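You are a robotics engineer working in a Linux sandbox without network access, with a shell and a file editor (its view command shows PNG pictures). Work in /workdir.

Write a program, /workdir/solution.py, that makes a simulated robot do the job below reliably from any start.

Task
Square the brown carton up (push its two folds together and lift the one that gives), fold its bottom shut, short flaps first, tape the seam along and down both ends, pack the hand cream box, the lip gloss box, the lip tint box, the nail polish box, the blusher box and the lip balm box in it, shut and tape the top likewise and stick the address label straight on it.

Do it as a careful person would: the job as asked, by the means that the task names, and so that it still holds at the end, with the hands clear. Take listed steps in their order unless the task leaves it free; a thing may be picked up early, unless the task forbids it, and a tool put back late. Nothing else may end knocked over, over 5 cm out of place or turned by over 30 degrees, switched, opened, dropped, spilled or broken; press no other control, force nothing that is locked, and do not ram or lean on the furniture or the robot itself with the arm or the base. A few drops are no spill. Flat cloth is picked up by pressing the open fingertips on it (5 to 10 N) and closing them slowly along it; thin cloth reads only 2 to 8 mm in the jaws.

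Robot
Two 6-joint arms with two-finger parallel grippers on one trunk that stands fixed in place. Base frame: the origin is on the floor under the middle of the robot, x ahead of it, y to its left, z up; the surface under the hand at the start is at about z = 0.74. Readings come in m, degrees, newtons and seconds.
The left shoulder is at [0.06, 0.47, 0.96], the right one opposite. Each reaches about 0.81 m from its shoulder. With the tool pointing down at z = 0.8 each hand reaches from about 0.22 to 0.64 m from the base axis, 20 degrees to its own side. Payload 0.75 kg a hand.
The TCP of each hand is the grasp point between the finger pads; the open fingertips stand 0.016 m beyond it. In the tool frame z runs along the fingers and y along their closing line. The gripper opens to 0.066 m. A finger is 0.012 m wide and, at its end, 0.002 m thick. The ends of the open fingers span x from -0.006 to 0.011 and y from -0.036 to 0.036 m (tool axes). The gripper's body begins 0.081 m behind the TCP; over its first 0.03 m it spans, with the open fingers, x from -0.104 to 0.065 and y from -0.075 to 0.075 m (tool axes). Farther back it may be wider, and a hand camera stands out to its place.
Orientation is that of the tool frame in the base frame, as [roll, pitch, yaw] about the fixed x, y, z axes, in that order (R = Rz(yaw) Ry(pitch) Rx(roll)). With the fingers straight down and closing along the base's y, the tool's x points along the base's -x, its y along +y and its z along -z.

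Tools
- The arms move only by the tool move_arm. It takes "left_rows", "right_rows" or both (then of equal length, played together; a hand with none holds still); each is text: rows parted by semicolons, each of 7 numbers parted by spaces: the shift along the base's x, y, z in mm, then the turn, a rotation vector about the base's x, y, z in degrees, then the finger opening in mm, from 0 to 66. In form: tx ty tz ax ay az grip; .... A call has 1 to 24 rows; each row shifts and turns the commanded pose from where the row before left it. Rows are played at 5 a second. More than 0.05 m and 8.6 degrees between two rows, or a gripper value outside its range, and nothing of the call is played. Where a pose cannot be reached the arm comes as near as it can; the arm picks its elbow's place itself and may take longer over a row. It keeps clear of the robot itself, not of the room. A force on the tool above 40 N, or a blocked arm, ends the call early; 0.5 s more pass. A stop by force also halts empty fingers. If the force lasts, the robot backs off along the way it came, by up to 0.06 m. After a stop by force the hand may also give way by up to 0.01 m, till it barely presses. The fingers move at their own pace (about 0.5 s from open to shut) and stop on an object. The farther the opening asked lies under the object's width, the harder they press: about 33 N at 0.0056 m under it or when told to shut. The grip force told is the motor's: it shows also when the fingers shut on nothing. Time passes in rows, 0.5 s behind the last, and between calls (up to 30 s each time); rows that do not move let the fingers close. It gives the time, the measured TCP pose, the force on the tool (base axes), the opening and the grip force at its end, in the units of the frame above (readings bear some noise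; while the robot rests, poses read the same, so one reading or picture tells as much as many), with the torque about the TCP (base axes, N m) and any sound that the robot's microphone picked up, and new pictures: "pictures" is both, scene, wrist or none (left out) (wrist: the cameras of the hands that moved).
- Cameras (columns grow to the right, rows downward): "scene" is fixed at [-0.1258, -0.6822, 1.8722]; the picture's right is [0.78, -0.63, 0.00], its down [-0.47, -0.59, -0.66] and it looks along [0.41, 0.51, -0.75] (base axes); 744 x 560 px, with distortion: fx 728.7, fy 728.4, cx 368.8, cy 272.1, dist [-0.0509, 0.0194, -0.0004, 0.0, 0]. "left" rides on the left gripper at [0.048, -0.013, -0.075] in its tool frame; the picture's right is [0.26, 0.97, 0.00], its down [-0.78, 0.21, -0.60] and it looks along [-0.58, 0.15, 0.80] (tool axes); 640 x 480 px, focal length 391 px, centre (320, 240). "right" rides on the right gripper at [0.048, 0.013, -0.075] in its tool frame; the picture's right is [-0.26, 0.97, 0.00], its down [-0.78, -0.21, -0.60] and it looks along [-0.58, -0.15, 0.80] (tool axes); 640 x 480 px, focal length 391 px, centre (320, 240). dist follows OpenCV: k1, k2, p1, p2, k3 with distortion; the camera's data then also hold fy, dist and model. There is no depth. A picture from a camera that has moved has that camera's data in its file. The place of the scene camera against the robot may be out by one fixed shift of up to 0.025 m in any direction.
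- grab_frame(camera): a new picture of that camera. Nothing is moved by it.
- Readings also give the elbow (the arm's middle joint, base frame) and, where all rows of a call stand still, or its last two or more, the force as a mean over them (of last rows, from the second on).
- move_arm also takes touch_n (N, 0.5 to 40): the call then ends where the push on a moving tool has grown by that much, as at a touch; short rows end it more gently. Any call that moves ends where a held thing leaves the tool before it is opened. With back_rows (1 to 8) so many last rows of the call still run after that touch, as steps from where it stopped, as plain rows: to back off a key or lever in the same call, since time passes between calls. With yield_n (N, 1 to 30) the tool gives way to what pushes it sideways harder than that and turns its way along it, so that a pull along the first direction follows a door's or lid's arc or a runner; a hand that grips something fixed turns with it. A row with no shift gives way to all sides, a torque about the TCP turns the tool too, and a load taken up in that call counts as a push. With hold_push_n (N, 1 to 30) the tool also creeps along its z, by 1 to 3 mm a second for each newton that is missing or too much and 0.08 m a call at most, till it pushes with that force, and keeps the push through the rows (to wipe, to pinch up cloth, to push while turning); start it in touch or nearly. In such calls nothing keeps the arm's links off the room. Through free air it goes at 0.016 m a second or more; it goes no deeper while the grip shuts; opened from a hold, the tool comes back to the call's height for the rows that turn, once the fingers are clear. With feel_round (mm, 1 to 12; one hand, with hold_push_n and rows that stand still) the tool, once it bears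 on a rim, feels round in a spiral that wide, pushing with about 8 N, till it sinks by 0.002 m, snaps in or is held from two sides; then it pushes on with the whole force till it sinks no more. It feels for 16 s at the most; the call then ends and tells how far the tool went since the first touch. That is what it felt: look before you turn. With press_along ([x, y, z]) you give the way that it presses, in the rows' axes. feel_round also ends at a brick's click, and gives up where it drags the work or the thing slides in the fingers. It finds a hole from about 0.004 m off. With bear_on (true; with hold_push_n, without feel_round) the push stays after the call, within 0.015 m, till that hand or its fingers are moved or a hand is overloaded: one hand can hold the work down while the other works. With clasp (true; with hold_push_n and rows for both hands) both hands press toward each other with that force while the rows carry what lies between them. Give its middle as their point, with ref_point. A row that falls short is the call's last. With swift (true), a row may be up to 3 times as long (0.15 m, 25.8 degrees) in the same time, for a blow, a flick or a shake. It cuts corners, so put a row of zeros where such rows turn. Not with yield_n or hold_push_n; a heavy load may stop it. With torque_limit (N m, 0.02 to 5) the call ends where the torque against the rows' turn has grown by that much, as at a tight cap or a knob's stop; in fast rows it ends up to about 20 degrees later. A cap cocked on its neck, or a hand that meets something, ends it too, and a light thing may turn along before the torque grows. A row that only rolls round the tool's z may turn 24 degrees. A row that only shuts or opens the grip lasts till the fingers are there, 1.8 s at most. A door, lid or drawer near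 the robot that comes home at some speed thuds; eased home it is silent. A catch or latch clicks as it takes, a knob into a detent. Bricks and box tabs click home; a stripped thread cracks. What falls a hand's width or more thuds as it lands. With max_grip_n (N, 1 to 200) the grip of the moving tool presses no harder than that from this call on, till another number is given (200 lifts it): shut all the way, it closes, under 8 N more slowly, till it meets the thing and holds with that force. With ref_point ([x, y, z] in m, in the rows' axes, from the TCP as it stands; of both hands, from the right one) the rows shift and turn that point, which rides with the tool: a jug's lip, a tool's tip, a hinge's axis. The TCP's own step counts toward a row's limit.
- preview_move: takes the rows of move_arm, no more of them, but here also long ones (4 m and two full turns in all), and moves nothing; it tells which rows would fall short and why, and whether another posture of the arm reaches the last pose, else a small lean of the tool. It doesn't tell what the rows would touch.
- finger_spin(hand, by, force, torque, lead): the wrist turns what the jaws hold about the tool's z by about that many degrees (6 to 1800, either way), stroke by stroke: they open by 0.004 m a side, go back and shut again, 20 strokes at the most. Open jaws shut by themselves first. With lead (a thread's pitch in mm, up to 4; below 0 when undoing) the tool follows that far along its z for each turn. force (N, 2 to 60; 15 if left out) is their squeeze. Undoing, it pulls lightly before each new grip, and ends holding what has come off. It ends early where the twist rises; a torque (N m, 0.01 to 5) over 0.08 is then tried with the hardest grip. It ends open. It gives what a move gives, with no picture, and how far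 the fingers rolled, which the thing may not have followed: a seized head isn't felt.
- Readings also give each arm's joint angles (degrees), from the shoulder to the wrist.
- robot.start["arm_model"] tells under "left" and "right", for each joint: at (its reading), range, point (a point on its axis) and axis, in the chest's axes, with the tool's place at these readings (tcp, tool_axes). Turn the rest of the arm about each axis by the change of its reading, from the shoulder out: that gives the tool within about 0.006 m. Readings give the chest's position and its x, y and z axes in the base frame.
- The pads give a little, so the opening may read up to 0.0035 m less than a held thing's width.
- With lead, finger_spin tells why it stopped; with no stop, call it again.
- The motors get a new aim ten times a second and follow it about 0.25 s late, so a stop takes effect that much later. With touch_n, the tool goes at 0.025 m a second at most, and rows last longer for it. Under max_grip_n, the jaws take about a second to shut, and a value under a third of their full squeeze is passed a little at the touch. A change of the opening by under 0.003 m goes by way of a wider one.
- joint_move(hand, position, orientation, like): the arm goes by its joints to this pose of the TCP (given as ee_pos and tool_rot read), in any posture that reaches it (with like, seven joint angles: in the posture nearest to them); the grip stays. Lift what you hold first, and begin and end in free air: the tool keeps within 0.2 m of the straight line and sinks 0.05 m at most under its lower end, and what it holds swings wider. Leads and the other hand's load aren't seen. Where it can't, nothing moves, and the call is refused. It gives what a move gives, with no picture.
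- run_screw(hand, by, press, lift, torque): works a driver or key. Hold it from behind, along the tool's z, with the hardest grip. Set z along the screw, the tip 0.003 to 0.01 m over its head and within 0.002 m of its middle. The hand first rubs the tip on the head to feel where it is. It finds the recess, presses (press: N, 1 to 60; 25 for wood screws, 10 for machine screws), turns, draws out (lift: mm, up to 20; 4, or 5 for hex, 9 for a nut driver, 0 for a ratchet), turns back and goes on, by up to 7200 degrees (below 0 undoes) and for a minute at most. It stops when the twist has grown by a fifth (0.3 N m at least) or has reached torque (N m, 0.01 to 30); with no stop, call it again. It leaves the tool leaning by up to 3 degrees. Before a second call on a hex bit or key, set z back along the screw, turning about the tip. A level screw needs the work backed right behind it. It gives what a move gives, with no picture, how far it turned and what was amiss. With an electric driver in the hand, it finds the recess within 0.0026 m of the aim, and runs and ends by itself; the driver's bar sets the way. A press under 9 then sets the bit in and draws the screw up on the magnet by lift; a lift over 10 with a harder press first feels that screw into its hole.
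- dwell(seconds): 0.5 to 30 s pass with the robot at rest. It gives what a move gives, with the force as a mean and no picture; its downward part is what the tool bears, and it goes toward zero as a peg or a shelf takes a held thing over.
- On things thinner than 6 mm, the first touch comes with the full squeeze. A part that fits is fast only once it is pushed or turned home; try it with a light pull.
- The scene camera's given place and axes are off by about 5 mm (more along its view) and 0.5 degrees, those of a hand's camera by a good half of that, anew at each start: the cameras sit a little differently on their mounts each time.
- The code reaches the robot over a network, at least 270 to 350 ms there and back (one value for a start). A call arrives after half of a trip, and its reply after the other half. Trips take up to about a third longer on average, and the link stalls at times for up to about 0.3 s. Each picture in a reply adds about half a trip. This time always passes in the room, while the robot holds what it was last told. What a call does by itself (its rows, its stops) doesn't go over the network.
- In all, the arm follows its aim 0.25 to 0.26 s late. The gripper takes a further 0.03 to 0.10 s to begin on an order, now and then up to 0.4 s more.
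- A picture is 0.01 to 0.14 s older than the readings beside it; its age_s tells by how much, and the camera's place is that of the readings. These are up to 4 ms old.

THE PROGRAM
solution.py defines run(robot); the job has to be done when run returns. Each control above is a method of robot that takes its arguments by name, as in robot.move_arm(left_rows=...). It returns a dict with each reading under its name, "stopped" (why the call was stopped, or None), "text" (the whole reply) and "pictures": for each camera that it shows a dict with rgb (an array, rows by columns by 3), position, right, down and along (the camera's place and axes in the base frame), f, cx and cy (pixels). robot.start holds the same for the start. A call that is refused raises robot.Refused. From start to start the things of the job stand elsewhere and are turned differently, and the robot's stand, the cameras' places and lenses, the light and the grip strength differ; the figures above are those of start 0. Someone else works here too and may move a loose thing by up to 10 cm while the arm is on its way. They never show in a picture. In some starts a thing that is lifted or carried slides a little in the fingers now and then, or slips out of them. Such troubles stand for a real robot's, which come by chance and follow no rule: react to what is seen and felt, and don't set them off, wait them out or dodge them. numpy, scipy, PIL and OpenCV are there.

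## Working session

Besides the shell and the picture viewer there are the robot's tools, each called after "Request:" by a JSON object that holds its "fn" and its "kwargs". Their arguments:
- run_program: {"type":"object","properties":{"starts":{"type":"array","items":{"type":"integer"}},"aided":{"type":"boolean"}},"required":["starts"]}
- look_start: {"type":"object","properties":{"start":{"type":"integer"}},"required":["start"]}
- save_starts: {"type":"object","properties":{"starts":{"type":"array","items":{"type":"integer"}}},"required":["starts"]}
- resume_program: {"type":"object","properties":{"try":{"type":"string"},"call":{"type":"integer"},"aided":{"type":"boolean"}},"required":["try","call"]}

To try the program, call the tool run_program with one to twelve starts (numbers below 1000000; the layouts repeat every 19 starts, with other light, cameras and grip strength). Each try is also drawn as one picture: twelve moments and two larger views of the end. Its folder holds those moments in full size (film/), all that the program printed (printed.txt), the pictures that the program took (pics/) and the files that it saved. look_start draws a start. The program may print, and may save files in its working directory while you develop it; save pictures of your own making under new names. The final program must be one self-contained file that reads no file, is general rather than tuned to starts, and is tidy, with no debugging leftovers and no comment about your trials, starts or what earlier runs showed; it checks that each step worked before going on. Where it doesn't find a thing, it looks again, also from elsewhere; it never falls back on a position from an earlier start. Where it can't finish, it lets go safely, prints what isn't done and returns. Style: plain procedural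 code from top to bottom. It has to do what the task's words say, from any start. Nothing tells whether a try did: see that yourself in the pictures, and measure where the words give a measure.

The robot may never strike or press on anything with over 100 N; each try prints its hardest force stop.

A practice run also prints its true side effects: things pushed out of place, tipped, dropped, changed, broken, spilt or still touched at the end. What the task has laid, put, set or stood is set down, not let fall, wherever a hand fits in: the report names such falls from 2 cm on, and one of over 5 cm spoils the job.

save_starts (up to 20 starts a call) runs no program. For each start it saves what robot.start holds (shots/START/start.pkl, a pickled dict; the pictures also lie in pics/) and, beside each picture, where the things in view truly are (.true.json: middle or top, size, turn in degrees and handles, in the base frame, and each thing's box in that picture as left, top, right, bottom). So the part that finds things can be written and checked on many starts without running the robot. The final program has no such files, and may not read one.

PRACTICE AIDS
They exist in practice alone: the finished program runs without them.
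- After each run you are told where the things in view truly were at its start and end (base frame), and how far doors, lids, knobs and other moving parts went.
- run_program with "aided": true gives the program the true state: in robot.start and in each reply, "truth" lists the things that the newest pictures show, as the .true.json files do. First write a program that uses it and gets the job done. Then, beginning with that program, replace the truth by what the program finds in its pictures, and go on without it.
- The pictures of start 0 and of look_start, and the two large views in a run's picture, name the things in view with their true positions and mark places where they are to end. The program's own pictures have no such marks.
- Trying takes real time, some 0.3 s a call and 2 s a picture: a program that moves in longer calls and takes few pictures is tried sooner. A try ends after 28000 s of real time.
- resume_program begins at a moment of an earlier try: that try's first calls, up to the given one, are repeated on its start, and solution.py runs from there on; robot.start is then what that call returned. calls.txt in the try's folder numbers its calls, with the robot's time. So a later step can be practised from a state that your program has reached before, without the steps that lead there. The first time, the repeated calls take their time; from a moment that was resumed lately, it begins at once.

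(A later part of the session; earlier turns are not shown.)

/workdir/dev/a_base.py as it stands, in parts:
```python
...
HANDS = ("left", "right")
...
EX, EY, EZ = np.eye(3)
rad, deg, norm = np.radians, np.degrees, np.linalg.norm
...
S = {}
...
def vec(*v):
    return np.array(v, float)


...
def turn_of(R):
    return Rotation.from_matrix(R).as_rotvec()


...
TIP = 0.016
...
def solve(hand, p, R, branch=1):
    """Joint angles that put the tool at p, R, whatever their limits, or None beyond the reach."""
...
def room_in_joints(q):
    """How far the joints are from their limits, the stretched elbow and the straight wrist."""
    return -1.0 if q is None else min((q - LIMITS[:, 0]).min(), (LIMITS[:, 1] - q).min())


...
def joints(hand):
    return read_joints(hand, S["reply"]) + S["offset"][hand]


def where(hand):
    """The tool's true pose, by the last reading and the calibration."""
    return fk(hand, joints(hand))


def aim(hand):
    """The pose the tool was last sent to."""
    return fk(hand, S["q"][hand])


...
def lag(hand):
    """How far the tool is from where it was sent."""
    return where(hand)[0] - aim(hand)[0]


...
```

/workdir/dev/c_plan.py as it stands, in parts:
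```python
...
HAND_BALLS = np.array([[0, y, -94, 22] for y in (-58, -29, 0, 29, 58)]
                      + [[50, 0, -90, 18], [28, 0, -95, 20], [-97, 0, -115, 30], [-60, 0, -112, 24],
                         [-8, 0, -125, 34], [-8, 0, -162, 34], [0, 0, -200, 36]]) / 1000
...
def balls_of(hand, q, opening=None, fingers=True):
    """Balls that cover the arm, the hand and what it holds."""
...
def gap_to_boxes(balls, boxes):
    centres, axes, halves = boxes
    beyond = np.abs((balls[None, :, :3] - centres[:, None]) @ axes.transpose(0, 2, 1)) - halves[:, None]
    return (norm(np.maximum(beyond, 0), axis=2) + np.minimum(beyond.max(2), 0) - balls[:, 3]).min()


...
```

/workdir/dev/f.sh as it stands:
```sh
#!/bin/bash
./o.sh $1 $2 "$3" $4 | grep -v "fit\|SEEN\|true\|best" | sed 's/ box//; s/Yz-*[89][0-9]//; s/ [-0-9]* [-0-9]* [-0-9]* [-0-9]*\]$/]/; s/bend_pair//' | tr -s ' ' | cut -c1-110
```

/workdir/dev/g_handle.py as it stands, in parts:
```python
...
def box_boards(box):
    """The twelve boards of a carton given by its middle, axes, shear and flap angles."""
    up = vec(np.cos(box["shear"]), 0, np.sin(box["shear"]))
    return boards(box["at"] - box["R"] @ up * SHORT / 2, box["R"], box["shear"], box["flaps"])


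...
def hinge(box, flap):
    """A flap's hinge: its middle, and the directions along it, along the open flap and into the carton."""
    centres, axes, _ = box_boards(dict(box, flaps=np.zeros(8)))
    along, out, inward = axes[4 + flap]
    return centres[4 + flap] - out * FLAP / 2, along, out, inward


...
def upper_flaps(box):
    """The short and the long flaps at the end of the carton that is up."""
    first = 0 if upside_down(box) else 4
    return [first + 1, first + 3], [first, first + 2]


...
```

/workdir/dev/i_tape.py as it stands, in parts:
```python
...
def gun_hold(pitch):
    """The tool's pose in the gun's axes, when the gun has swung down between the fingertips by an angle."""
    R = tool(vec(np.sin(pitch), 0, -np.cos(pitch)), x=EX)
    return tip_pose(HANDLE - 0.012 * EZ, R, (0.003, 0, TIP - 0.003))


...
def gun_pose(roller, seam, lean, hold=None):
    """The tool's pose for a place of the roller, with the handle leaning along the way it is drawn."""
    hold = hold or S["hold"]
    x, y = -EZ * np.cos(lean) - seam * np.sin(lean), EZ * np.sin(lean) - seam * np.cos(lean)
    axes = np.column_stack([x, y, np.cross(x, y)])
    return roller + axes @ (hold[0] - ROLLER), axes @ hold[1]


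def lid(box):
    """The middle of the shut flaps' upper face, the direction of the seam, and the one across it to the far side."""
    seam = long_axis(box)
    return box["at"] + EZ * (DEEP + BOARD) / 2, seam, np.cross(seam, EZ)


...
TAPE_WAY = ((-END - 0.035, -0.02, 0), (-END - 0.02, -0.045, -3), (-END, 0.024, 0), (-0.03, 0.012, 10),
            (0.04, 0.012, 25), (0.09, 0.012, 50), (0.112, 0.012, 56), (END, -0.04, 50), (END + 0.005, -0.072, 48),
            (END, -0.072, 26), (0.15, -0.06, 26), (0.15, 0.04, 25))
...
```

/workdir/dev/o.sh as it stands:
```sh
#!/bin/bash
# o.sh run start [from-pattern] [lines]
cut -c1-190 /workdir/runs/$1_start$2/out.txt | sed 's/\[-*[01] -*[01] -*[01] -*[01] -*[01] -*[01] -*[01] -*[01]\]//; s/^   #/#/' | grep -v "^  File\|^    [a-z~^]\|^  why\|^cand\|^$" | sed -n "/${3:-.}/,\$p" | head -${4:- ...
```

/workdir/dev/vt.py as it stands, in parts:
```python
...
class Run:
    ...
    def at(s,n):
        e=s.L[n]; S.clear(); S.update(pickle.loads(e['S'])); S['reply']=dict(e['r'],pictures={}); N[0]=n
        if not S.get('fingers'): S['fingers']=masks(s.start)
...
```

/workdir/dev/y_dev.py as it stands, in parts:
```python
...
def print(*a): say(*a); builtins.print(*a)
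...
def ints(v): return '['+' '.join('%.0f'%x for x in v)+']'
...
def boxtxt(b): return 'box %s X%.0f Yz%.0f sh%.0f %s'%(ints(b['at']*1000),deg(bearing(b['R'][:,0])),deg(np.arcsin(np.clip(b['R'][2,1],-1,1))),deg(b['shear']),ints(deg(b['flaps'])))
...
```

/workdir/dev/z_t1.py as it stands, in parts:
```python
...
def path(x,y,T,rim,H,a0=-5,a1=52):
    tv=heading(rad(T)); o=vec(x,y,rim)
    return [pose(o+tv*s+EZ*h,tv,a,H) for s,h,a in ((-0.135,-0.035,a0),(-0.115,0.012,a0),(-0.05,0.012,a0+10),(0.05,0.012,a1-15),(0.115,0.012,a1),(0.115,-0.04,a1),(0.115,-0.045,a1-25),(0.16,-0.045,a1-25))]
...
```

```bash
cd /workdir/dev; cat > z30.py <<'E'
from vt import *
import sys
r=Run(sys.argv[1])
for n in range(int(sys.argv[2]),int(sys.argv[3])):
    r.at(n); b=S.get('tbox') or S['box']; B=box_boards(b)
    out=[]
    balls={h:balls_of(h,joints(h),0.0) for h in HANDS}
    for h in HANDS:
        g=np.array([[gap_to_boxes(balls[h][i:i+1],tuple(p[k:k+1] for p in B)) for k in range(12)] for i in range(len(HAND_BALLS))])
        i,k=np.unravel_index(g.argmin(),g.shape)
        p,R=where(h); a=aim(h)
        out.append('%s ball%d board%d %.0f lag%s rot%s F%s z%s x%s'%(h[0],i,k,g.min()*1000,ints(lag(h)*1000),ints(deg(turn_of(R@a[1].T))),ints(S['reply'][h+'_ft_force']),R[:,2].round(2),R[:,0].round(2)))
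    d=norm(balls['left'][:,None,:3]-balls['right'][None,:,:3],axis=2)-balls['left'][:,3:]-balls['right'][:,3]
    print(n,'hands %.0f'%(d.min()*1000),np.unravel_index(d.argmin(),d.shape),ints(deg(b['flaps']))); print('    ',out[0]); print('    ',out[1])
E
python3 z30.py 057_start32 93 99; ./f.sh 056 20 "STEP 3" 14;  ./f.sh 056 35 "STEP 3" 14
```

```text
93 hands 48 (np.int64(7), np.int64(7)) [0 40 0 42 0 -0 0 -1]
     l ball4 board6 16 lag[1 4 -1] rot[0 0 0] F[-8 10 3] z[-0.06 -0.57 -0.82] x[-0.1   0.82 -0.57]
     r ball4 board4 18 lag[2 -1 3] rot[1 -0 -0] F[-6 -10 3] z[ 0.07  0.58 -0.81] x[ 0.09 -0.81 -0.58]
94 hands 36 (np.int64(7), np.int64(7)) [0 64 0 69 0 -0 0 -1]
     l ball4 board6 2 lag[-0 -3 3] rot[-0 -1 -0] F[3 -3 7] z[-0.06 -0.55 -0.83] x[-0.08  0.83 -0.55]
     r ball4 board4 3 lag[-1 2 5] rot[1 -0 0] F[3 3 8] z[ 0.07  0.56 -0.83] x[ 0.09 -0.83 -0.55]
95 hands 21 (np.int64(7), np.int64(7)) [0 85 0 90 0 -0 0 -1]
     l ball4 board6 -1 lag[3 -2 9] rot[-1 -1 -0] F[-6 2 10] z[-0.06 -0.46 -0.89] x[-0.06  0.89 -0.45]
     r ball4 board4 -2 lag[0 3 8] rot[1 -0 -0] F[-6 -4 6] z[ 0.08  0.46 -0.89] x[ 0.07 -0.89 -0.45]
96 hands 11 (np.int64(7), np.int64(7)) [-0 105 -0 106 0 -0 0 -1]
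     l ball4 board6 -2 lag[7 -2 13] rot[-1 -2 -1] F[-6 2 14] z[-0.05 -0.38 -0.92] x[-0.04  0.92 -0.38]
     r ball4 board4 -3 lag[1 4 14] rot[2 -0 -1] F[-6 -3 10] z[ 0.09  0.39 -0.91] x[ 0.06 -0.92 -0.39]
97 hands 17 (np.int64(7), np.int64(7)) [-0 111 -2 117 0 -0 0 -1]
     l ball4 board6 3 lag[3 -5 12] rot[-1 -2 -1] F[6 -11 10] z[-0.06 -0.36 -0.93] x[-0.04  0.93 -0.36]
     r ball4 board4 2 lag[1 4 12] rot[1 -0 -1] F[6 14 7] z[ 0.1   0.37 -0.93] x[ 0.06 -0.93 -0.36]
98 hands 19 (np.int64(7), np.int64(7)) [-0 128 -0 127 0 -0 0 -1]
     l ball4 board6 3 lag[2 -3 12] rot[-1 -2 -1] F[4 -9 8] z[-0.06 -0.36 -0.93] x[-0.04  0.93 -0.36]
     r ball4 board4 4 lag[1 2 11] rot[1 -0 -0] F[3 9 5] z[ 0.1   0.36 -0.93] x[ 0.06 -0.93 -0.36]
=== STEP 3 fold the bottom
#76 l[2 1 1] r[2 -2 2] [385 22 859] X-91/-0 sh91 
#77 l[1 1 1] r[-1 -0 -0] [385 23 859] X-91/0 sh91 [0 2 1 2]
#78 l[2 4 1] r[1 -3 -0] [386 23 859] X-90/-0 sh90 [0 18 1 19]
#79 l[2 2 1] r[2 -0 2] [387 24 859] X-90/0 sh90 [0 43 1 45]
#80 l[2 3 -0] r[3 -3 1] [387 24 859] X-90/0 sh90 [0 66 1 70]
#81 l[-1 -3 3] r[-1 5 5] [384 24 859] X-90/0 sh90 [0 88 1 90]
#82 l[1 1 1] r[2 1 0] [384 24 859] X-90/0 sh90 [0 128 1 126]
#83 l[3 1 3] r[2 1 4] [384 24 859] X-90/0 sh90 [0 143 1 142]
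#85 l[-0 -1 -3] r[-2 1 -5] [385 24 859] X-90/0 sh89 [0 88 1 87]
=== STEP 3 fold the bottom
#75 l[-1 0 0] r[-0 -0 4] [384 68 859] X-90/-0 sh91 
#76 l[-1 1 -1] r[0 -1 4] [384 68 859] X-90/0 sh91 
#77 l[1 4 -1] r[2 -2 3] [385 68 859] X-90/-0 sh91 [0 17 1 18]
#78 l[1 2 -0] r[2 -1 5] [385 68 859] X-90/0 sh91 [0 41 1 45]
#79 l[2 4 -2] r[2 -2 4] [386 68 859] X-90/0 sh91 [0 63 1 70]
#80 l[0 -2 3] r[-1 3 7] [384 67 859] X-90/-0 sh91 [0 84 1 92]
#81 l[1 -0 1] r[4 -1 5] [384 66 859] X-90/-0 sh91 [0 115 1 133]
#82 l[-1 -2 1] r[6 -1 11] [384 68 859] X-90/-0 sh89 [0 122 1 146]
#84 l[-2 -1 -2] r[-1 0 -3] [384 75 859] X-90/0 sh87 [0 73 1 89]
```

```bash
cd /workdir/dev; cat > z31.py <<'E'
from vt import *
import sys,re
for run in sys.argv[1:]:
    r=Run(run); txt=open(r.d+'/out.txt').read()
    ns=[n for n in sorted(r.L) if r.L[n]['name']=='dwell' and r.L[n]['args']['seconds']>=5]
    for n in ns:
        r.at(n+1); b=S.get('tbox'); 
        if b is None: continue
        r.at(n); b=S['tbox']; bb=S['box']; pair=upper_flaps(bb)[0]
        fl={}
        for t in S['reply'].get('truth') or []:
            pass
        pt=upper_flaps(b)[0]
        if deg(b['flaps'][pt]).max()<100: continue
        o=[]
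        for h in HANDS:
            p,R=where(h); tip=p+R@vec(0.008,0,TIP)
            for B,P in((b,pt),(bb,pair)):
                k=min(P,key=lambda k:norm(hinge(B,k)[0]-tip)); m,al,out,inw=hinge(B,k); d=tip-m
                o.append('%s in%.0f dn%.0f'%(h[0] if B is b else '  bel',d@inw*1000,-d[2]*1000)+(' a%.0f lagz%.0f'%(deg(b['flaps'][k]),lag(h)[2]*1000) if B is b else ''))
            B=box_boards(b); balls=balls_of(h,joints(h),0.0,False)
            o.append('rail%.0f |'%(1000*gap_to_boxes(balls,B)))
        print(run,n,*o)
E
python3 z31.py 056_start{19,20,23,25,27,28,32,35} 057_start{28,52}
```

```text
Traceback (most recent call last):
  File "/workdir/dev/z31.py", line 9, in <module>
    r.at(n); b=S['tbox']; bb=S['box']; pair=upper_flaps(bb)[0]
                             ~^^^^^^^
KeyError: 'box'
```

```bash
cd /workdir/dev; sed -i "s/r.at(n+1); b=S.get('tbox'); /r.at(n+1); b=S.get('tbox') if 'box' in S else None/" z31.py; python3 z31.py 056_start{19,20,23,25,27,28,32,35} 057_start{28,52} 2>&1 | tail -30
```

```text
056_start19 85 l in12 dn15 a146 lagz1   bel in14 dn16 rail13 | r in13 dn11 a134 lagz5   bel in11 dn13 rail13 |
056_start20 84 l in12 dn14 a142 lagz3   bel in10 dn15 rail12 | r in10 dn13 a143 lagz4   bel in12 dn14 rail13 |
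056_start23 84 l in15 dn17 a146 lagz-0   bel in13 dn18 rail9 | r in10 dn10 a137 lagz7   bel in12 dn11 rail18 |
056_start23 291 l in14 dn16 a145 lagz2   bel in13 dn16 rail64 | r in14 dn4 a113 lagz14   bel in15 dn4 rail75 |
056_start23 304 l in14 dn16 a145 lagz2   bel in14 dn16 rail64 | r in16 dn6 a113 lagz12   bel in16 dn5 rail73 |
056_start23 317 l in14 dn16 a145 lagz2   bel in14 dn15 rail65 | r in15 dn5 a113 lagz13   bel in15 dn4 rail74 |
056_start25 85 l in13 dn17 a146 lagz-1   bel in13 dn18 rail11 | r in10 dn10 a139 lagz6   bel in11 dn11 rail16 |
056_start27 86 l in13 dn10 a132 lagz7   bel in11 dn11 rail15 | r in11 dn13 a142 lagz4   bel in12 dn14 rail15 |
056_start28 93 l in11 dn13 a141 lagz4   bel in12 dn14 rail15 | r in12 dn12 a142 lagz4   bel in11 dn14 rail14 |
056_start35 83 l in13 dn16 a146 lagz1   bel in14 dn17 rail10 | r in12 dn6 a122 lagz11   bel in11 dn7 rail18 |
056_start35 96 l in12 dn15 a147 lagz2   bel in12 dn16 rail12 | r in11 dn7 a130 lagz9   bel in11 dn9 rail18 |
057_start28 94 l in17 dn9 a117 lagz14   bel in17 dn11 rail-1 | r in21 dn4 a107 lagz19   bel in21 dn6 rail-3 |
057_start28 108 l in14 dn10 a121 lagz13   bel in14 dn11 rail2 | r in13 dn14 a134 lagz9   bel in13 dn15 rail3 |
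057_start28 122 l in13 dn13 a129 lagz10   bel in13 dn14 rail5 | r in14 dn11 a133 lagz12   bel in14 dn12 rail4 |
057_start28 339 l in17 dn18 a137 lagz6   bel in16 dn18 rail54 | r in16 dn19 a147 lagz6   bel in17 dn18 rail43 |
057_start52 85 l in11 dn17 a135 lagz6   bel in12 dn18 rail9 | r in13 dn14 a140 lagz9   bel in13 dn15 rail6 |
057_start52 301 l in16 dn17 a137 lagz8   bel in16 dn16 rail57 | r in16 dn17 a145 lagz7   bel in16 dn17 rail55 |
```

```bash
cd /workdir/dev; cat h_square.py | sed -n '150,240p'; cat j_pack.py; ./o.sh 057 52 "STEP 8" 60 | tail -32
```

```text
def flat_place(box):
    """The place of the wall that the open carton lies on."""
    return vec(*box_boards(box)[0][0, :2], bearing(box["R"][:, 0]))


def sheared(box, shear):
    return dict(box, shear=shear)


def pinch_path(states, hand, offset, lean, flip):
    """A hand's way down on a long flap of the standing carton, along with it, and off it again."""
    flap = max(upper_flaps(states[0])[1], key=lambda k: hinge(states[0], k)[0][1] * SIDE[hand])
    side = long_axis(states[0]) * SIDE[hand]
    R = tool(-EZ * np.cos(lean) - side * np.sin(lean), x=flip * side)
    way = [tip_pose(on_flap(s, flap, 0, FLAP - 0.024, 0) + side * offset, R) for s in states]
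    return [shifted(way[0], 0.05 * EZ + 0.02 * side)] + way + [shifted(way[-1], 0.05 * EZ + 0.02 * side)]


def set_creases():
    """Pinch both long flaps of the standing carton and shear it well past square, so that it stays square."""
    box = S["box"]
    lifted = resting(box, 0.004)
    angles = [*np.linspace(deg(box["shear"]), 138, 6)[1:], 122, 106]
    states = [box] + [sheared(lifted, rad(a)) for a in angles] + [sheared(box, rad(91))]
    paths = best_of(({h: pinch_path(states, h, offset, rad(lean), flip) for h in HANDS}
                     for offset in (0.06, 0.07) for lean in (35, 42, 28) for flip in (1, -1)), leave_out=("carton",), opening=0.0)
    enter(paths, {h: 0.05 for h in HANDS})
    move({h: paths[h][1:2] for h in HANDS}, 0.05, rest=1)
    play({h: [(S["q"][h], 0.0)] * 3 for h in HANDS})
    for k, state in enumerate(states[1:]):
        strain = np.clip((state["shear"] - (box["shear"] if k < 5 else rad(92))) / rad(44), 0, 1)
        pull = unit(paths["right"][k + 2][0] - paths["left"][k + 2][0])
        S["push"] = {h: 4.5 * strain * SIDE[h] * pull for h in HANDS}
        move({h: [paths[h][k + 2]] for h in HANDS}, 0.05)
        if k == 4:
            call("dwell", seconds=4)
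    relax()
    play({h: [(S["q"][h], 0.04)] * 3 for h in HANDS})
    move({h: paths[h][-1:] for h in HANDS}, 0.06)
    S["box"] = sheared(box, rad(92))


def bench(rightmost=-0.04):
    """The place between the trays where the carton stands to be folded and packed."""
    places = [vec(0.385, y, TABLE) for y in np.arange(rightmost, 0.08, 0.005)]
    return max(places, key=lambda p: min(room_for(rim(p, np.pi / 2, OUTER[[0, 2]])), 0.075)
               + min(room_for(rim(p, np.pi / 2, OUTER[[0, 2]])), 0.02) - 0.7 * abs(p[1] - 0.025))


def open_flat_carton():
    """Raise the walls until the carton lies there as a leaning tube."""
    first = 2
    for height, strength in ((0.0073, 15), (0.0065, 17), (0.0078, 18), (0.006, 19), (0.007, 19), (0.0082, 19), (0.0065, 19)):
        if first == 2:
            lay_flat_out()
        reached = raise_fold(height, strength, first)
        if max(reached - 44, first) > 6:
            S["box"] = lying_open(S["flat"], rad(max(reached - 36, first)))
            see_box(shears=(-40, -32, -24, -16, -8, 0, 8))
            if S["box"]["shear"] > rad(34):
                return
            S["flat"], first = flat_place(S["box"]), deg(S.pop("box")["shear"])
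        if first < 6:
            first = 2
            see_flat()
    raise Unfinished("the fold does not give")


def stand_on_bench():
    """Stand the lying carton on its far end."""
    for _ in range(3):
        lying = S["box"]
        stand_up(bench(), rad(90))
        open_end = range(4, 8) if S["box"]["R"][2, 1] > 0 else range(4)
        see_box(open_end, (-6, 0, 6) if lying["shear"] < rad(80) else (0,), [lying])
        if standing(S["box"]):
            return
    raise Unfinished("the carton does not stand")


def square_carton():
    open_flat_carton()
    stand_on_bench()
    for _ in range(3):
        set_creases()
        see_box(range(4), (-30, -20, -12, -6, 0, 6))
        if S["box"]["shear"] > rad(86):
            return
    if S["box"]["shear"] < rad(80):
        raise Unfinished("the carton does not stay square")


# ---------------------------------------------------------------- packing

# Size (width, length, height), place along the carton, height of what it lies on, lean of the hand there.
# The stack stands in the middle, between the inner flaps, where the upper ones can be pushed down past it.
GOODS = {"hand cream box": (vec(0.038, 0.110, 0.034), 0.002, -0.003, 5),
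         "lip gloss box": (vec(0.026, 0.110, 0.026), -0.077, 0.0, 22),
         "lip tint box": (vec(0.028, 0.100, 0.028), -0.042, 0.0, 10),
         "nail polish box": (vec(0.034, 0.078, 0.034), 0.050, 0.0, 10),
         "blusher box": (vec(0.054, 0.060, 0.024), 0.0, 0.030, 3),
         "lip balm box": (vec(0.026, 0.078, 0.026), 0.0, 0.054, 3)}
FLOOR = TABLE + 0.0065


def place_in_carton(name):
    """Where a box is let go in the carton: its middle, the heading of its length, and its slant."""
    size, along, under, lean = GOODS[name]
    seam, side = long_axis(S["box"]), -1 if along < 0.01 else 1
    edge = S["box"]["at"] * (1, 1, 0) + seam * (along - side * size[0] / 2) + EZ * (FLOOR + under + 0.005)
    slant = turn(np.cross(seam, EZ) * side * rad(lean))
    return edge + slant @ (seam * side * size[0] / 2 + EZ * size[2] / 2), bearing(seam) - np.pi / 2, slant


def carrying_ways(name, place, tilt, flip):
    """The left hand's way down to a box and up again, and the one down to its new place."""
    (at, yaw), (middle, new_yaw, slant) = S["goods"][name], place
    down = -EZ * np.cos(tilt) + heading(yaw) * np.sin(tilt)
    grasp = tip_pose(at + EZ * (GOODS[name][0][2] / 2 - 0.013), tool(down, x=-flip * heading(yaw)))
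    R = slant @ rot_z(new_yaw - yaw)
    put = middle + R @ (grasp[0] - at), R @ grasp[1]
    over = shifted(put, 0.06 * slant[:, 2])
    top = over[0] + (0.93 - over[0][2]) * EZ + 0.02 * EY, turn(-0.2 * EX) @ over[1]
    return [shifted(grasp, -0.07 * down), grasp, shifted(grasp, 0.07 * EZ)], [top, over, put]


def best_attitude(name, place):
    """The hand's attitude that leaves the most room for taking a box to a place, and that room."""
    rooms = {(rad(tilt), flip): min(0.006, *(merit({"left": way}) for way in carrying_ways(name, place, rad(tilt), flip)))
             for tilt in (0, 7, 14, 21, 28) for flip in (1, -1)}
    return max(rooms.items(), key=lambda item: item[1])


def pick_up(name, place):
    """Lift a box. Returns the way to its new place, or None if the box was not where it had been."""
    size, (attitude, _) = GOODS[name][0], best_attitude(name, place)
    enter({"left": carrying_ways(name, place, *attitude)[0]}, {"left": 0.066}, pictures="wrist")
    if not check_good(snap("left"), name):
        return None
    pick, put = carrying_ways(name, place, *attitude)
    move({"left": [shifted(pick[1], 0.03 * EZ), pick[1]]}, 0.06, {"left": min(0.066, size[0] + 0.022)}, rest=1)
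    set_grip("left", 0)
    if not holds("left", size[0]):
        let_go("left", min(0.066, size[0] + 0.022))
        return None
    del S["things"][name]
    S["source"]["left"] = pick
    move({"left": pick[2:]}, 0.08)
    S["held"]["left"] = np.array([[x, 0, 0.018, 0.024] for x in (-0.035, 0, 0.035)])
    return put


def bring(name, put):
    """Take the held box to the start of its way down. False if it was lost."""
    if holds("left", GOODS[name][0][0]):
        enter({"left": put}, pictures="wrist")
    if holds("left", GOODS[name][0][0]):
        return True
    let_go("left")
    return False


def set_down(name, put):
    """Lower the held box to its place and let it go; where it comes down on a neighbour, try beside it."""
    size, along = GOODS[name][:2]
    move({"left": put[1:2]}, 0.08)
    for shift in (0, 0.007, -0.007):
        pose = shifted(put[2], shift * np.sign(along) * long_axis(S["box"]))
        move({"left": [shifted(pose, 0.04 * EZ)] * (shift != 0) + [pose]}, 0.04, rest=1)
        if lag("left")[2] < 0.011:
            break
    else:
        move({"left": [shifted(put[2], lag("left")[2] * EZ)]}, 0.04, rest=1)
    set_grip("left", min(0.066, size[0] + 0.008))
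    S["held"]["left"] = np.zeros((0, 4))
    del S["source"]["left"]
    move({"left": put[1::-1]}, 0.08)


def follow_carton(put):
    """The way down, after measuring the carton's place anew from just above it."""
    before = S["box"]
    score, S["box"] = fit_box([snap("left")], before, 0.014, (-3, 0, 3), (0,), ())
    if score > 0.3:
        return [carried(pose, before, S["box"]) for pose in put]
    S["box"] = before
    see_box()
    park("right")
    put = [carried(pose, before, S["box"]) for pose in put]
    enter({"left": put})
    return put


def pack(name):
    for _ in range(5):
        put = pick_up(name, place_in_carton(name))
        if put is not None:
            if bring(name, put):
                return set_down(name, follow_carton(put))
            if lies_in_carton(name):
                return
        see_goods([name])
    raise Unfinished("the %s cannot be picked up" % name)


def covered(name, place):
    """Whether the spread flaps of a carton at a place would keep the hand from a box."""
    box = S["box"]
    S["box"] = dict(placed(box, place, rad(90)), flaps=rad([90] * 4 + [-72] * 4))
    _, room = best_attitude(name, place_in_carton(name))
    S["box"] = box
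    return room < -0.005


def lay_aside(name):
    """Move a box to a free place on the table, between the tray and the robot."""
    size = GOODS[name][0]
    places = [(vec(x, y, TABLE + size[2] / 2 + 0.002), -np.pi / 2, np.eye(3)) for y in (0.3, 0.36, 0.24) for x in (0.26, 0.24, 0.28)]
    places = [p for p in places if room_for(rim(p[0], 0, size[:2] / 2)) > 0.015]
    for _ in range(3 if places else 0):
        place = max(places, key=lambda p: best_attitude(name, p)[1])
        put = pick_up(name, place)
        if put is not None and bring(name, put):
            set_down(name, put)
            return note_good(name, vec(*place[0][:2], 0))
        see_goods([name])


def pack_all():
    """Spread the top flaps, and put the six boxes in. One that the flaps would cover is laid aside first."""
    place = bench(-0.025)
    for name in GOODS:
        if covered(name, place):
            park("right")
            lay_aside(name)
    for _ in range(2):
        at = S["box"]["at"]
        if abs(long_axis(S["box"])[0]) > 0.2 or norm((at - place)[:2]) > 0.025 or at[1] < -0.033:
            shove(place, rad(90))
            see_box(range(4, 8))
    for _ in range(3):
        pairs = [pair for pair in upper_flaps(S["box"]) if S["box"]["flaps"][pair].max() > rad(-45)]
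        for pair in pairs:
            spread_pair(pair)
        if pairs:
            see_box(range(4, 8))
    park("right")
    for name in GOODS:
        pack(name)
    see_box(range(4, 8))
#338 draw_tape l[-2 1 1] box [370 -18 790] X-32/0 Yz90 sh90 [90 90 90 90 90 88 90 90]
#339 roll [-135 -45 -3] miss [-1 3] far 1 w 0.0217 
   hold gamma 27 tip [-40. -18. -12.] twist -0 roller [ 0.489 -0.088  0.797] tilt 90
#339  box [370 -18 790] X-32/0 Yz90 sh90 [90 90 90 90 90 88 90 90]
#340 roll [-115 -48 -3] miss [0 -7] far 2 w 0.0217 
[341] heard: rip
#341 roll [-115 -48 -3] miss [6 -7] far 5 w 0.0217 rip
#342 roll [-109 -48 -3] miss [3 -7] far 4 w 0.022 
[343] heard: snap, rip
#343 roll [-105 -28 -3] miss [2 -11] far 4 w 0.0221 snap, rip
[344] heard: rip
#344 roll [-105 -6 -3] miss [3 -12] far 5 w 0.0223 rip
[345] heard: rip
#345 roll [-115 -3 -3] miss [6 -3] far 2 w 0.0217 rip
   hold gamma 27 tip [-42. -18. -13.] twist -1 roller [ 0.468 -0.077  0.831] tilt 90
#345  box [370 -18 790] X-32/0 Yz90 sh90 [90 90 90 90 90 88 90 90]
#346 roll [-109 21 0] miss [1 -7] far 0 w 0.0219 
#347 roll [-74 21 0] miss [1 -5] far 2 w 0.0219 
[348] heard: rip
#348 roll [-74 12 0] miss [-0 1] far 0 w 0.0219 rip
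   hold gamma 27 tip [-42. -19. -13.] twist -0 roller [ 0.436 -0.058  0.851] tilt 90
#348  box [370 -18 790] X-32/0 Yz90 sh90 [90 90 90 90 90 88 90 90]
Stopped: the right hand cannot reach [ 0.4  -0.03  1.05]. Not done: tape the top; stick the label on.
#350 rise l[-2 1 -2] box [370 -18 790] X-32/-0 Yz90 sh90 [90 90 90 90 90 90 90 90]
[352] heard: snap
#352 rise r[1 2 -24] box [370 -18 790] X-32/0 Yz90 sh90 [90 90 90 90 90 90 90 90]
#354 put_gun_back r[-3 -1 -5] w 0.0219 ([0.467, -0.301, 0.9], -3.0, 24)
#355 put_gun_back r[-2 0 -0] w 0.0218 ([0.439, -0.299, 0.819], -5.0, 19)
#356 put_gun_back r[1 0 2] w 0.0217 ([0.432, -0.297, 0.775], -4.0, 0)
#358 rise r[1 0 2] box [370 -18 790] X-32/-0 Yz90 sh90 [90 90 90 90 90 90 90 90]
#360 rise r[1 1 1] box [370 -18 790] X-32/-0 Yz90 sh90 [90 90 90 90 90 90 90 90]
CKPT end call 362 t 1067.6
```

```bash
cd /workdir/dev; cat > z32.py <<'E'
from vt import *
r=Run('057_start52'); r.at(348); top,seam,far=lid(S['box'])
print(boxtxt(S['box']))
for g in (22,27,33,42,50):
    print('gamma',g)
    for along,up,lean in TAPE_WAY:
        q=solve('right',*gun_pose(top+seam*along+EZ*up,seam,rad(lean),gun_hold(rad(g))))
        print('  ',ints([along*1000,up*1000,lean]),None if q is None else ints(deg(q)),'%.0f'%deg(room_in_joints(q)))
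E
python3 z32.py; grep -h "HOLD" ../runs/05[67]_start*/out.txt | cut -c1-60
```

```text
box [370 -17 790] X-33 Yz90 sh88 [90 90 90 90 90 84 90 84]
gamma 22
   [-150 -20 0] [29 18 100 97 27 -110] 17
   [-135 -45 -3] [29 21 102 105 29 -116] 19
   [-115 24 0] [33 12 100 86 23 -95] 13
   [-30 12 10] [52 7 109 166 5 -177] -11
   [40 12 25] [73 11 107 -103 25 87] 15
   [90 12 50] [92 27 95 -98 51 67] 28
   [112 12 56] [96 33 88 -96 56 61] 24
   [115 -40 50] [95 34 92 -100 54 74] 25
   [120 -72 48] [95 37 93 -103 53 80] 25
   [115 -72 26] [84 24 105 -111 37 102] 27
   [150 -60 26] [88 25 101 -103 39 95] 29
   [150 40 25] [88 16 93 -82 38 70] 28
gamma 27
   [-150 -20 0] [29 18 97 79 25 -92] 15
   [-135 -45 -3] [29 21 99 88 26 -99] 16
   [-115 24 0] [33 12 96 65 23 -74] 13
   [-30 12 10] [53 7 106 -5 4 -6] -6
   [40 12 25] [74 11 103 -84 26 69] 16
   [90 12 50] [93 28 90 -89 53 59] 27
   [112 12 56] [97 34 83 -89 59 55] 23
   [115 -40 50] [95 35 88 -92 55 66] 25
   [120 -72 48] [95 38 89 -94 55 72] 25
   [115 -72 26] [85 24 102 -98 36 90] 26
   [150 -60 26] [89 25 97 -90 39 83] 29
   [150 40 25] [88 17 89 -71 41 59] 31
gamma 33
   [-150 -20 0] [30 19 92 58 27 -70] 17
   [-135 -45 -3] [30 21 95 66 27 -78] 17
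   [-115 24 0] [34 13 91 45 28 -54] 18
   [-30 12 10] [53 8 101 -8 14 -2] 4
   [40 12 25] [75 12 98 -66 31 51] 21
   [90 12 50] [94 30 84 -80 58 51] 26
   [112 12 56] [98 37 76 -81 64 47] 22
   [115 -40 50] [96 37 82 -82 59 57] 24
   [120 -72 48] [96 39 83 -84 57 63] 24
   [115 -72 26] [85 24 98 -82 37 75] 27
   [150 -60 26] [89 26 92 -76 41 70] 31
   [150 40 25] [88 19 83 -60 47 48] 32
gamma 42
   [-150 -20 0] [31 20 84 34 36 -47] 26
   [-135 -45 -3] [31 22 87 41 34 -52] 24
   [-115 24 0] [35 16 82 26 39 -36] 29
   [-30 12 10] [54 10 92 -9 29 -2] 19
   [40 12 25] [75 15 90 -49 41 35] 31
   [90 12 50] [94 34 73 -69 66 40] 26
   [112 12 56] [98 42 64 -71 73 37] 22
   [115 -40 50] [96 41 71 -71 67 46] 23
   [120 -72 48] [96 43 73 -71 64 51] 21
   [115 -72 26] [85 26 89 -62 43 56] 33
   [150 -60 26] [89 28 83 -59 48 53] 31
   [150 40 25] [88 23 72 -48 57 36] 32
gamma 50
   [-150 -20 0] [32 23 75 22 46 -36] 36
   [-135 -45 -3] [32 25 79 27 44 -39] 34
   [-115 24 0] [36 20 73 17 51 -28] 41
   [-30 12 10] [55 14 84 -9 42 -2] 32
   [40 12 25] [75 19 80 -40 52 26] 42
   [90 12 50] [94 39 61 -62 75 32] 25
   [112 12 56] [98 48 50 -65 82 29] 16
   [115 -40 50] [96 46 59 -63 75 38] 18
   [120 -72 48] [96 47 62 -63 72 42] 17
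   [115 -72 26] [85 29 81 -49 51 43] 35
   [150 -60 26] [88 31 74 -48 57 42] 32
   [150 40 25] [88 28 60 -41 69 28] 30
   #118 HOLD 0.52 gamma 52 [-44 -17 -13]
   #166 HOLD 0.52 gamma 49 [-37 -17 -12]
   #124 HOLD 0.55 gamma 46 [-39 -17 -7]
   #172 HOLD 0.47 gamma 43 [-36 -17 -9]
   #118 HOLD 0.52 gamma 50 [-42 -17 -13]
   #125 HOLD 0.56 gamma 52 [-38 -17 -4]
   #173 HOLD 0.57 gamma 52 [-38 -17 -5]
   #120 HOLD 0.52 gamma 48 [-39 -17 -13]
   #168 HOLD 0.44 gamma 41 [-31 -17 -13]
   #135 HOLD 0.54 gamma 52 [-41 -17 -11]
   #155 HOLD 0.53 gamma 52 [-42 -17 -12]
   #387 HOLD 0.55 gamma 52 [-41 -17 -14]
   #126 HOLD 0.41 gamma 37 [-41 -17 -14]
   #336 HOLD 0.45 gamma 27 [-41 -17 -13]
```

```bash
cd /workdir/dev; cat > z33.py <<'E'
from vt import *
import re
for d in sorted(glob.glob('/workdir/runs/05[67]_start*')):
    txt=open(d+'/out.txt').read(); m=re.findall(r'#(\d+) HOLD (\S+) gamma (\d+) (\[.*?\])',txt)
    if not m: continue
    r=Run(os.path.basename(d))
    for n,s,g,t in m:
        n=int(n); e=r.L[n]['r']; 
        tg=[l for l in txt.split('\n') if 'take_gun' in l and n-12<int(l.split()[0][1:])<n]
        print(os.path.basename(d),n,g,t,e['right_grip_force'],e['right_width'],[l.split()[-1] for l in tg])
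E
python3 z33.py; ./o.sh 057 28 "STEP 6" 400 | grep -v "bend_pair\|clasp\|best\|fit " | cut -c1-150 | head -150
```

```text
056_start19 118 52 [-44 -17 -13] 23.0 0.0217 ['0)', '45)', '53)']
056_start19 166 49 [-37 -17 -12] 22.9 0.022 ['0)', '38)', '49)']
056_start20 124 46 [-39 -17 -7] 22.2 0.0219 ['0)', '38)', '47)']
056_start20 172 43 [-36 -17 -9] 22.9 0.022 ['0)', '35)', '44)']
056_start23 118 50 [-42 -17 -13] 33.1 0.0217 ['0)', '39)', '47)']
056_start25 125 52 [-38 -17 -4] 20.7 0.0216 ['0)', '37)', '53)']
056_start25 173 52 [-38 -17 -5] 21.4 0.0218 ['0)', '44)', '53)']
056_start27 120 48 [-39 -17 -13] 27.4 0.0218 ['0)', '40)', '49)']
056_start27 168 41 [-31 -17 -13] 27.3 0.0218 ['0)', '32)', '41)']
056_start28 135 52 [-41 -17 -11] 24.1 0.0216 ['0)', '45)', '53)']
057_start28 155 52 [-42 -17 -12] 23.9 0.0217 ['0)', '45)', '53)']
057_start28 387 52 [-41 -17 -14] 23.8 0.0217 ['0)', '44)', '52)']
057_start52 126 37 [-41 -17 -14] 33.2 0.0218 ['0)', '27)', '38)']
057_start52 336 27 [-41 -17 -13] 33.0 0.0217 ['0)', '6)', '27)']
=== STEP 6 pack the goods
SEEN #247 pack_all box [382 -1 790] X-92 Yz90 sh88 [90 90 90 90 -69 -72 -72 -69]
#247    true box [382 -2 790] X-92/0 Yz90 sh89 [90 90 90 90 -70 -71 -76 -71]
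#249 check_good hand cream box 0.64 ('[381 387]', '181', ('[-4 1]', 1.0))
#250 pick_up l[-0 0 -2] w 0.0598
#252 pick_up l[-1 0 -4] w 0.0366
SEEN #254 follow_carton box [382 -1 790] X-92 Yz90 sh88 [90 90 90 90 -69 -72 -72 -69]
#254    true box [382 -2 790] X-92/0 Yz90 sh89 [90 90 90 90 -70 -71 -76 -71]
#256    true box [382 -2 790] X-92/-0 Yz90 sh89 [90 90 90 90 -70 -71 -76 -71]
#257 set_down l[-1 1 1] w 0.0366
#258 set_down l[-0 1 -0] w 0.0366
#260 set_down l[1 0 -5] w 0.0454
PUT hand cream box cream 1,0,-3 y-1 t0
#261 check_good lip gloss box 0.67 ('[306 385]', '181', ('[-4 1]', 1.0))
#262 pick_up l[0 0 -1] w 0.0481
#264 pick_up l[-2 0 -5] w 0.0247
#265    true box [382 -2 790] X-92/0 Yz90 sh89 [90 90 90 90 -70 -71 -76 -71]
#266 set_down l[1 2 0] w 0.0247
#267 set_down l[1 1 1] w 0.0247
#269 set_down l[0 0 -5] w 0.034
PUT lip gloss box cream 1,0,-3 y-1 t0; gloss -80,-2,1 y-3 t0
#270 check_good lip tint box 0.62 ('[459 247]', '181', ('[-3 0]', 1.0))
#271 pick_up l[1 1 -1] w 0.0501
#273 pick_up l[-1 3 -7] w 0.0267
#275    true box [382 -2 790] X-92/0 Yz90 sh89 [90 90 90 90 -70 -71 -76 -71]
#276 set_down l[0 1 -0] w 0.0267
#277 set_down l[1 0 1] w 0.0267
#279 set_down l[-1 2 -5] w 0.0357
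PUT lip tint box cream 4,0,-3 y0 t0; gloss -80,-2,1 y-3 t0; tint -43,0,1 y-2 t0
#280 check_good nail polish box 0.62 ('[456 389]', '181', ('[-4 2]', 1.0))
#281 pick_up l[0 2 3] w 0.0552
#283 pick_up l[-2 3 -1] w 0.033
SEEN #285 follow_carton box [382 -1 790] X-92 Yz90 sh88 [90 90 90 90 -69 -72 -72 -69]
#285    true box [382 -2 790] X-92/0 Yz90 sh89 [90 90 90 90 -70 -71 -76 -71]
#287    true box [382 -2 790] X-92/-0 Yz90 sh89 [90 90 90 90 -70 -71 -76 -71]
#288 set_down l[-1 -1 3] w 0.033
#289 set_down l[1 -0 4] w 0.033
#291 set_down l[-1 -0 -3] w 0.0421
PUT nail polish box cream 0,0,-3 y-2 t0; gloss -81,-2,1 y-3 t0; tint -44,0,1 y-2 t0; polish 48,4,1 y0 t0
#292 check_good blusher box 0.62 ('[383 246]', '181', ('[-4 0]', 1.0))
#293 pick_up l[0 1 -0] w 0.066
#295 pick_up l[-1 2 -3] w 0.0522
SEEN #298 follow_carton box [382 -3 790] X-93 Yz90 sh88 [90 90 90 90 -69 -72 -72 -69]
#298    true box [382 -4 790] X-92/-0 Yz90 sh89 [90 90 90 90 -70 -71 -76 -71]
#300    true box [382 -3 790] X-92/-0 Yz90 sh89 [90 90 90 90 -70 -71 -76 -71]
#301 set_down l[-1 -0 2] w 0.0522
#302 set_down l[0 -1 4] w 0.0522
#304 set_down l[0 -2 -2] w 0.0622
PUT blusher box cream 0,0,-3 y-2 t0; gloss -81,-2,1 y-3 t0; tint -44,0,1 y-2 t0; polish 48,4,1 y0 t0; blusher -2,0,32 y-1 t0
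#306 check_good lip balm box 0.64 ('[309 244]', '181', ('[-3 -1]', 1.0))
#307 pick_up l[-1 0 -2] w 0.0478
#310 rise l[-1 -1 -2] box [382 -3 790] X-92/-0 Yz90 sh89 [90 90 90 90 -70 -71 -76 -71]
#311 find_good lip balm box 0.72 ('[366 223]', '-0', ('[-2 1]', 0.0))
#313 check_good lip balm box 0.69 ('[366 224]', '180', ('[-2 1]', 0.0))
#314 pick_up l[1 -0 2] w 0.0476
#316 pick_up l[1 -0 -2] w 0.0246
SEEN #319 follow_carton box [382 -3 790] X-92 Yz90 sh88 [90 90 90 90 -69 -72 -72 -69]
#319    true box [382 -4 790] X-92/-0 Yz90 sh89 [90 90 90 90 -70 -71 -76 -71]
#321    true box [382 -4 790] X-92/-0 Yz90 sh89 [90 90 90 90 -70 -71 -76 -71]
#322 set_down l[-1 0 2] w 0.0246
#323 set_down l[1 -0 3] w 0.0246
#325 set_down l[1 -0 -3] w 0.0337
PUT lip balm box cream 0,0,-3 y-2 t0; gloss -81,-2,1 y-3 t0; tint -44,0,1 y-2 t0; polish 48,4,1 y0 t0; blusher -2,0,32 y-1 t0; balm -1,2,55 y-1 t0
SEEN #326 pack_all box [382 -3 790] X-92 Yz90 sh88 [90 90 90 90 -69 -72 -72 -69]
#326    true box [382 -4 790] X-92/-0 Yz90 sh89 [90 90 90 90 -70 -71 -76 -71]
CKPT s6 call 326 t 968.2
=== STEP 7 fold the top
SEEN #341 shut_upper_end box [382 -2 790] X-92 Yz90 sh88 [90 90 90 90 -69 90 -84 81]
#341    true box [383 -1 790] X-92/0 Yz90 sh89 [90 90 90 90 -70 89 -76 83]
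taping place [ 0.385 -0.006  0.74 ] 150 room 0.026 now -1.000
SEEN #351 place_for_taping box [371 -22 790] X-36 Yz90 sh88 [90 90 90 90 -69 90 -84 81]
#351    true box [371 -22 790] X-37/0 Yz90 sh89 [90 90 90 90 -70 89 -76 83]
SEEN #365 shut_upper_end box [370 -28 790] X-35 Yz90 sh88 [90 90 90 90 42 90 36 81]
#365    true box [369 -28 790] X-35/0 Yz90 sh89 [90 90 90 90 42 89 39 86]
SEEN #366 shut_upper_end box [368 -27 790] X-35 Yz90 sh88 [90 90 90 90 42 87 36 90]
#366    true box [369 -28 790] X-35/0 Yz90 sh89 [90 90 90 90 42 89 39 86]
SEEN #376 shut_upper_end box [370 -27 790] X-35 Yz90 sh88 [90 90 90 90 42 87 39 90]
#376    true box [369 -28 790] X-35/0 Yz90 sh89 [90 90 90 90 42 89 39 86]
CKPT s7 call 376 t 1112.3
=== STEP 8 tape the top
#378 gun 0.71 ('[493 -396 774]', '-11.0', ('[3 2]', -11.0))
#380 gun 0.51 ('[492 -396 774]', '-10.7', ('[2 3]', -11.0))
#381 take_gun r[-1 0 -1] w 0.0499 ([0.49, -0.401, 0.774], -11.0, 0)
#383 take_gun r[-2 0 -4] w 0.0217 ([0.525, -0.407, 0.888], -11.0, 44)
#385 take_gun r[-0 1 -0] w 0.0217 ([0.36, -0.3, 1.022], -141.0, 52)
#386 draw_tape r[-3 1 -2] box [369 -28 790] X-35/-0 Yz90 sh89 [90 90 90 90 42 89 39 86]
#387 HOLD 0.55 gamma 52 [-41 -17 -14]
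   hold gamma 52 tip [-40. -18. -14.] twist -0 roller [ 0.507 -0.088  0.819] tilt 100
#388 draw_tape l[-1 -1 -1] box [368 -28 790] X-35/-0 Yz90 sh89 [90 90 90 90 54 89 54 87]
#389 draw_tape l[-1 0 -0] box [368 -27 790] X-35/0 Yz90 sh89 [90 90 90 90 90 89 90 90]
#390 roll [-135 -45 -3] miss [-0 2] far -0 w 0.0217 
   hold gamma 52 tip [-40. -17. -14.] twist 0 roller [ 0.48  -0.103  0.797] tilt 90
#390  box [368 -27 790] X-35/0 Yz90 sh89 [90 90 90 90 90 89 90 90]
#391 roll [-115 -47 -3] miss [-0 -5] far 3 w 0.0217 
[392] heard: rip
#392 roll [-115 -47 -3] miss [14 -5] far 7 w 0.0224 rip
#393 roll [-102 -47 -3] miss [4 -5] far 6 w 0.0232 
[394] heard: snap, rip
#394 roll [-97 -27 -3] miss [-0 -9] far 2 w 0.0232 snap, rip
[395] heard: rip
#395 roll [-97 -5 -3] miss [0 -9] far 3 w 0.0232 rip
#396 roll [-115 -2 -3] miss [7 3] far 0 w 0.0221 
   hold gamma 51 tip [-43. -17. -14.] twist -2 roller [ 0.464 -0.093  0.837] tilt 91
#396  box [368 -27 790] X-35/0 Yz90 sh89 [90 90 90 90 90 89 90 90]
#397 roll [-108 22 0] miss [-0 -7] far 2 w 0.0216 
#398 roll [-73 22 0] miss [1 -5] far 3 w 0.0216 
[399] heard: rip
#399 roll [-73 12 0] miss [-2 2] far 1 w 0.0216 rip
   hold gamma 51 tip [-43. -16. -13.] twist 0 roller [ 0.431 -0.068  0.851] tilt 90
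#399  box [368 -27 790] X-35/0 Yz90 sh89 [90 90 90 90 90 89 90 90]
[400] heard: rip, rip
#400 roll [-30 14 10] miss [-4 0] far -0 w 0.0217 rip, rip
#401 draw_tape l[2 -3 -1] box [368 -27 790] X-35/0 Yz90 sh89 [90 90 90 90 90 89 90 90]
[402] heard: rip
#402 draw_tape l[3 -0 3] box [369 -28 790] X-35/-0 Yz90 sh89 [90 90 90 90 90 90 90 90]
#403 draw_tape l[3 -1 -0] box [369 -28 790] X-35/-0 Yz90 sh89 [90 90 90 90 90 90 90 90]
[404] heard: rip, rip
#404 roll [40 14 25] miss [-8 -0] far 0 w 0.0219 rip, rip
[405] heard: rip, rip, rip
#405 roll [90 14 50] miss [-3 -4] far -1 w 0.022 rip, rip, rip
[406] heard: rip
#406 roll [112 14 56] miss [7 -12] far -3 w 0.0219 rip
#407 roll [115 -2 56] miss [4 -2] far -1 w 0.0216 
#408 roll [115 -2 56] miss [-1 -5] far 1 w 0.0218 
[409] heard: rip
#409 roll [114 -2 56] miss [-11 -13] far 7 w 0.0231 rip
#410 roll [103 -2 56] miss [-2 -13] far 5 w 0.0238 
[411] heard: rip
#411 roll [101 -20 54] miss [-1 -11] far 5 w 0.0238 rip
[412] heard: snap
#412 roll [101 -34 50] miss [-1 -6] far 4 w 0.0238 snap
#413 roll [120 -36 50] miss [3 3] far 0 w 0.0237 
#414 roll [150 -60 26] miss [-1 -5] far 1 w 0.0236 
#415 roll [150 40 25] miss [1 -8] far 1 w 0.0231 
#416 draw_tape l[1 -0 -4] box [369 -28 790] X-35/0 Yz90 sh89 [90 90 90 90 90 90 90 90]
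#418 draw_tape r[3 1 1] box [369 -28 790] X-35/0 Yz90 sh89 [90 90 90 90 90 90 90 90]
#420 put_gun_back r[0 -2 1] w 0.0221 ([0.531, -0.412, 0.89], -14.0, 44)
#421 put_gun_back r[2 1 2] w 0.0221 ([0.509, -0.403, 0.821], -13.0, 19)
#422 put_gun_back r[0 1 -0] w 0.022 ([0.496, -0.401, 0.774], -12.0, 0)
#424 rise r[-0 2 -2] box [369 -28 790] X-35/-0 Yz90 sh89 [90 90 90 90 90 90 90 90]
SEEN #425 tape_seam box [369 -27 790] X-35 Yz90 sh88 [90 90 90 90 90 90 90 90]
#425    true box [369 -28 790] X-35/-0 Yz90 sh89 [90 90 90 90 90 90 90 90]
   taped 1.00
   taped 1.00
   taped 1.00
   taped 1.00
CKPT s8 call 427 t 1252.0
=== STEP 9 stick the label on
#429 label 0.60 [421 -527 820] -100.0 ('[2 0]', -100.0)
#432 take_label r[3 2 0]
```

```bash
cd /workdir/dev; ls ../runs/057_start28 | grep -v "^p[0-9]" ; ls ../runs/057_start28/film; cat z21.py; for d in ../runs/05[67]_start*; do echo $d $(grep "roll.*snap" $d/out.txt | awk '{print $1,$3,$4,$5}'); done; ./o.sh 057 28 "STEP 9" 50
```

```text
calls.txt
ck_end.pkl
ck_s0.pkl
ck_s1.pkl
ck_s2.pkl
ck_s3.pkl
ck_s4.pkl
ck_s5.pkl
ck_s6.pkl
ck_s7.pkl
ck_s8.pkl
ck_s9.pkl
film
film.png
log.pkl
out.txt
pics
printed.txt
solution.py
00_0s.png
01_42s.png
02_114s.png
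03_150s.png
04_215s.png
05_315s.png
06_437s.png
07_602s.png
08_835s.png
09_980s.png
10_1163s.png
11_1333s.png
from vt import *
def tails(run,ns):
    r=Run(run); out=[]
    for n,c in r.pics():
        if n in ns:
            r.at(n+1); top,seam,far=lid(S['box']); shot=r.shot(n,c)
            for side in (1,-1):
                end=side*seam
                if (shot['camera']['at']-top-OUTER[0]*end)@end<0.03: continue
                d=np.arange(0.002,0.08,0.002); mid=top+OUTER[0]*end-np.outer(d,EZ)
                w=sample(shot['warm'],project(shot['camera'],mid[:,None]+np.outer((-0.05,-0.008,0.008,0.05),far)))
                e=w[:,1:3].mean(1)-np.nanmean(w[:,[0,3]],1)
                out.append('%d%s%+d:'%(n,c[0],side)+''.join('?' if np.isnan(v) else str(int(np.clip(v*20,0,9))) for v in e))
    return out
if __name__=='__main__':
  for s,ns in ((19,[156]),(20,[162]),(23,range(156,161)),(25,[163]),(27,[158])): print(s,*tails('056_start%d'%s,ns),sep='\n  ')
../runs/056_start19 #143 [99 -34 50] #191 [100 -34 50]
../runs/056_start20 #148 [99 -20 54] #195 [95 -2 56]
../runs/056_start23 #143 [96 -34 50]
../runs/056_start25 #150 [97 -34 50] #198 [95 -34 50]
../runs/056_start27 #145 [106 -34 50] #191 [108 -2 56]
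../runs/056_start28
../runs/056_start32
../runs/056_start35
../runs/057_start27
../runs/057_start28 #180 [95 -34 50] #394 [-97 -27 -3] #412 [101 -34 50]
../runs/057_start32
../runs/057_start35
../runs/057_start40
../runs/057_start45
../runs/057_start49
../runs/057_start52 #150 [105 -20 54] #343 [-105 -28 -3]
=== STEP 9 stick the label on
#429 label 0.60 [421 -527 820] -100.0 ('[2 0]', -100.0)
#432 take_label r[3 2 0]
   label #432 s/f/h [-331 -378 -19] yaw -100.0 seam 145 tilt 0 [0.819, 0.821] w 0.0296
#433 take_label r[-1 0 0]
   label #433 s/f/h [-331 -378 -19] yaw -100.0 seam 145 tilt 0 [0.819, 0.821] w 0.0296
#435 take_label r[-2 -2 -1]
   label #435 s/f/h [-291 -399 70] yaw -101.0 seam 145 tilt 50 [0.867, 0.951] w 0.0002
   label_in_hand True
#439 stick_label r[-2 2 6]
   label #439 s/f/h [6 -17 13] yaw 54.0 seam 145 tilt 11 [0.84, 0.865] w 0.0002
#440 stick_label l[1 -2 2]
   label #440 s/f/h [7 -16 13] yaw 54.0 seam 145 tilt 11 [0.84, 0.865] w 0.0002
#441 stick_label l[1 1 1]
   label #441 s/f/h [7 -16 13] yaw 54.0 seam 145 tilt 13 [0.839, 0.865] w 0.0002
#443 stick_label r[-2 0 -3]
   label #443 s/f/h [4 -15 2] yaw 54.0 seam 145 tilt 5 [0.839, 0.843] w 0.012
#444 stick_label l[2 1 -0]
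   label #444 s/f/h [3 -16 1] yaw 54.0 seam 145 tilt 0 [0.84, 0.841] w 0.012
#445 stick_label l[-1 -2 0]
   label #445 s/f/h [-2 -18 1] yaw 55.0 seam 145 tilt 0 [0.84, 0.841] w 0.012
#446 stick_label l[1 -0 -0]
   label #446 s/f/h [-2 -18 1] yaw 55.0 seam 145 tilt 0 [0.84, 0.841] w 0.012
#447 stick_label l[-2 -2 0]
   label #447 s/f/h [-10 -20 1] yaw 55.0 seam 145 tilt 0 [0.84, 0.841] w 0.012
#448 stick_label l[1 -2 2]
   label #448 s/f/h [-10 -21 1] yaw 55.0 seam 145 tilt 0 [0.84, 0.841] w 0.012
#449 stick_label l[-2 -3 0]
   label #449 s/f/h [-16 -23 1] yaw 55.0 seam 145 tilt 0 [0.84, 0.841] w 0.012
#450 stick_label l[1 -2 -3]
   label #450 s/f/h [-16 -22 1] yaw 55.0 seam 145 tilt 0 [0.84, 0.841] w 0.012
#451 stick_label  0.73 ('[369 -54]', '145', None)
CKPT s9 call 451 t 1327.8
CKPT end call 452 t 1333.3
```

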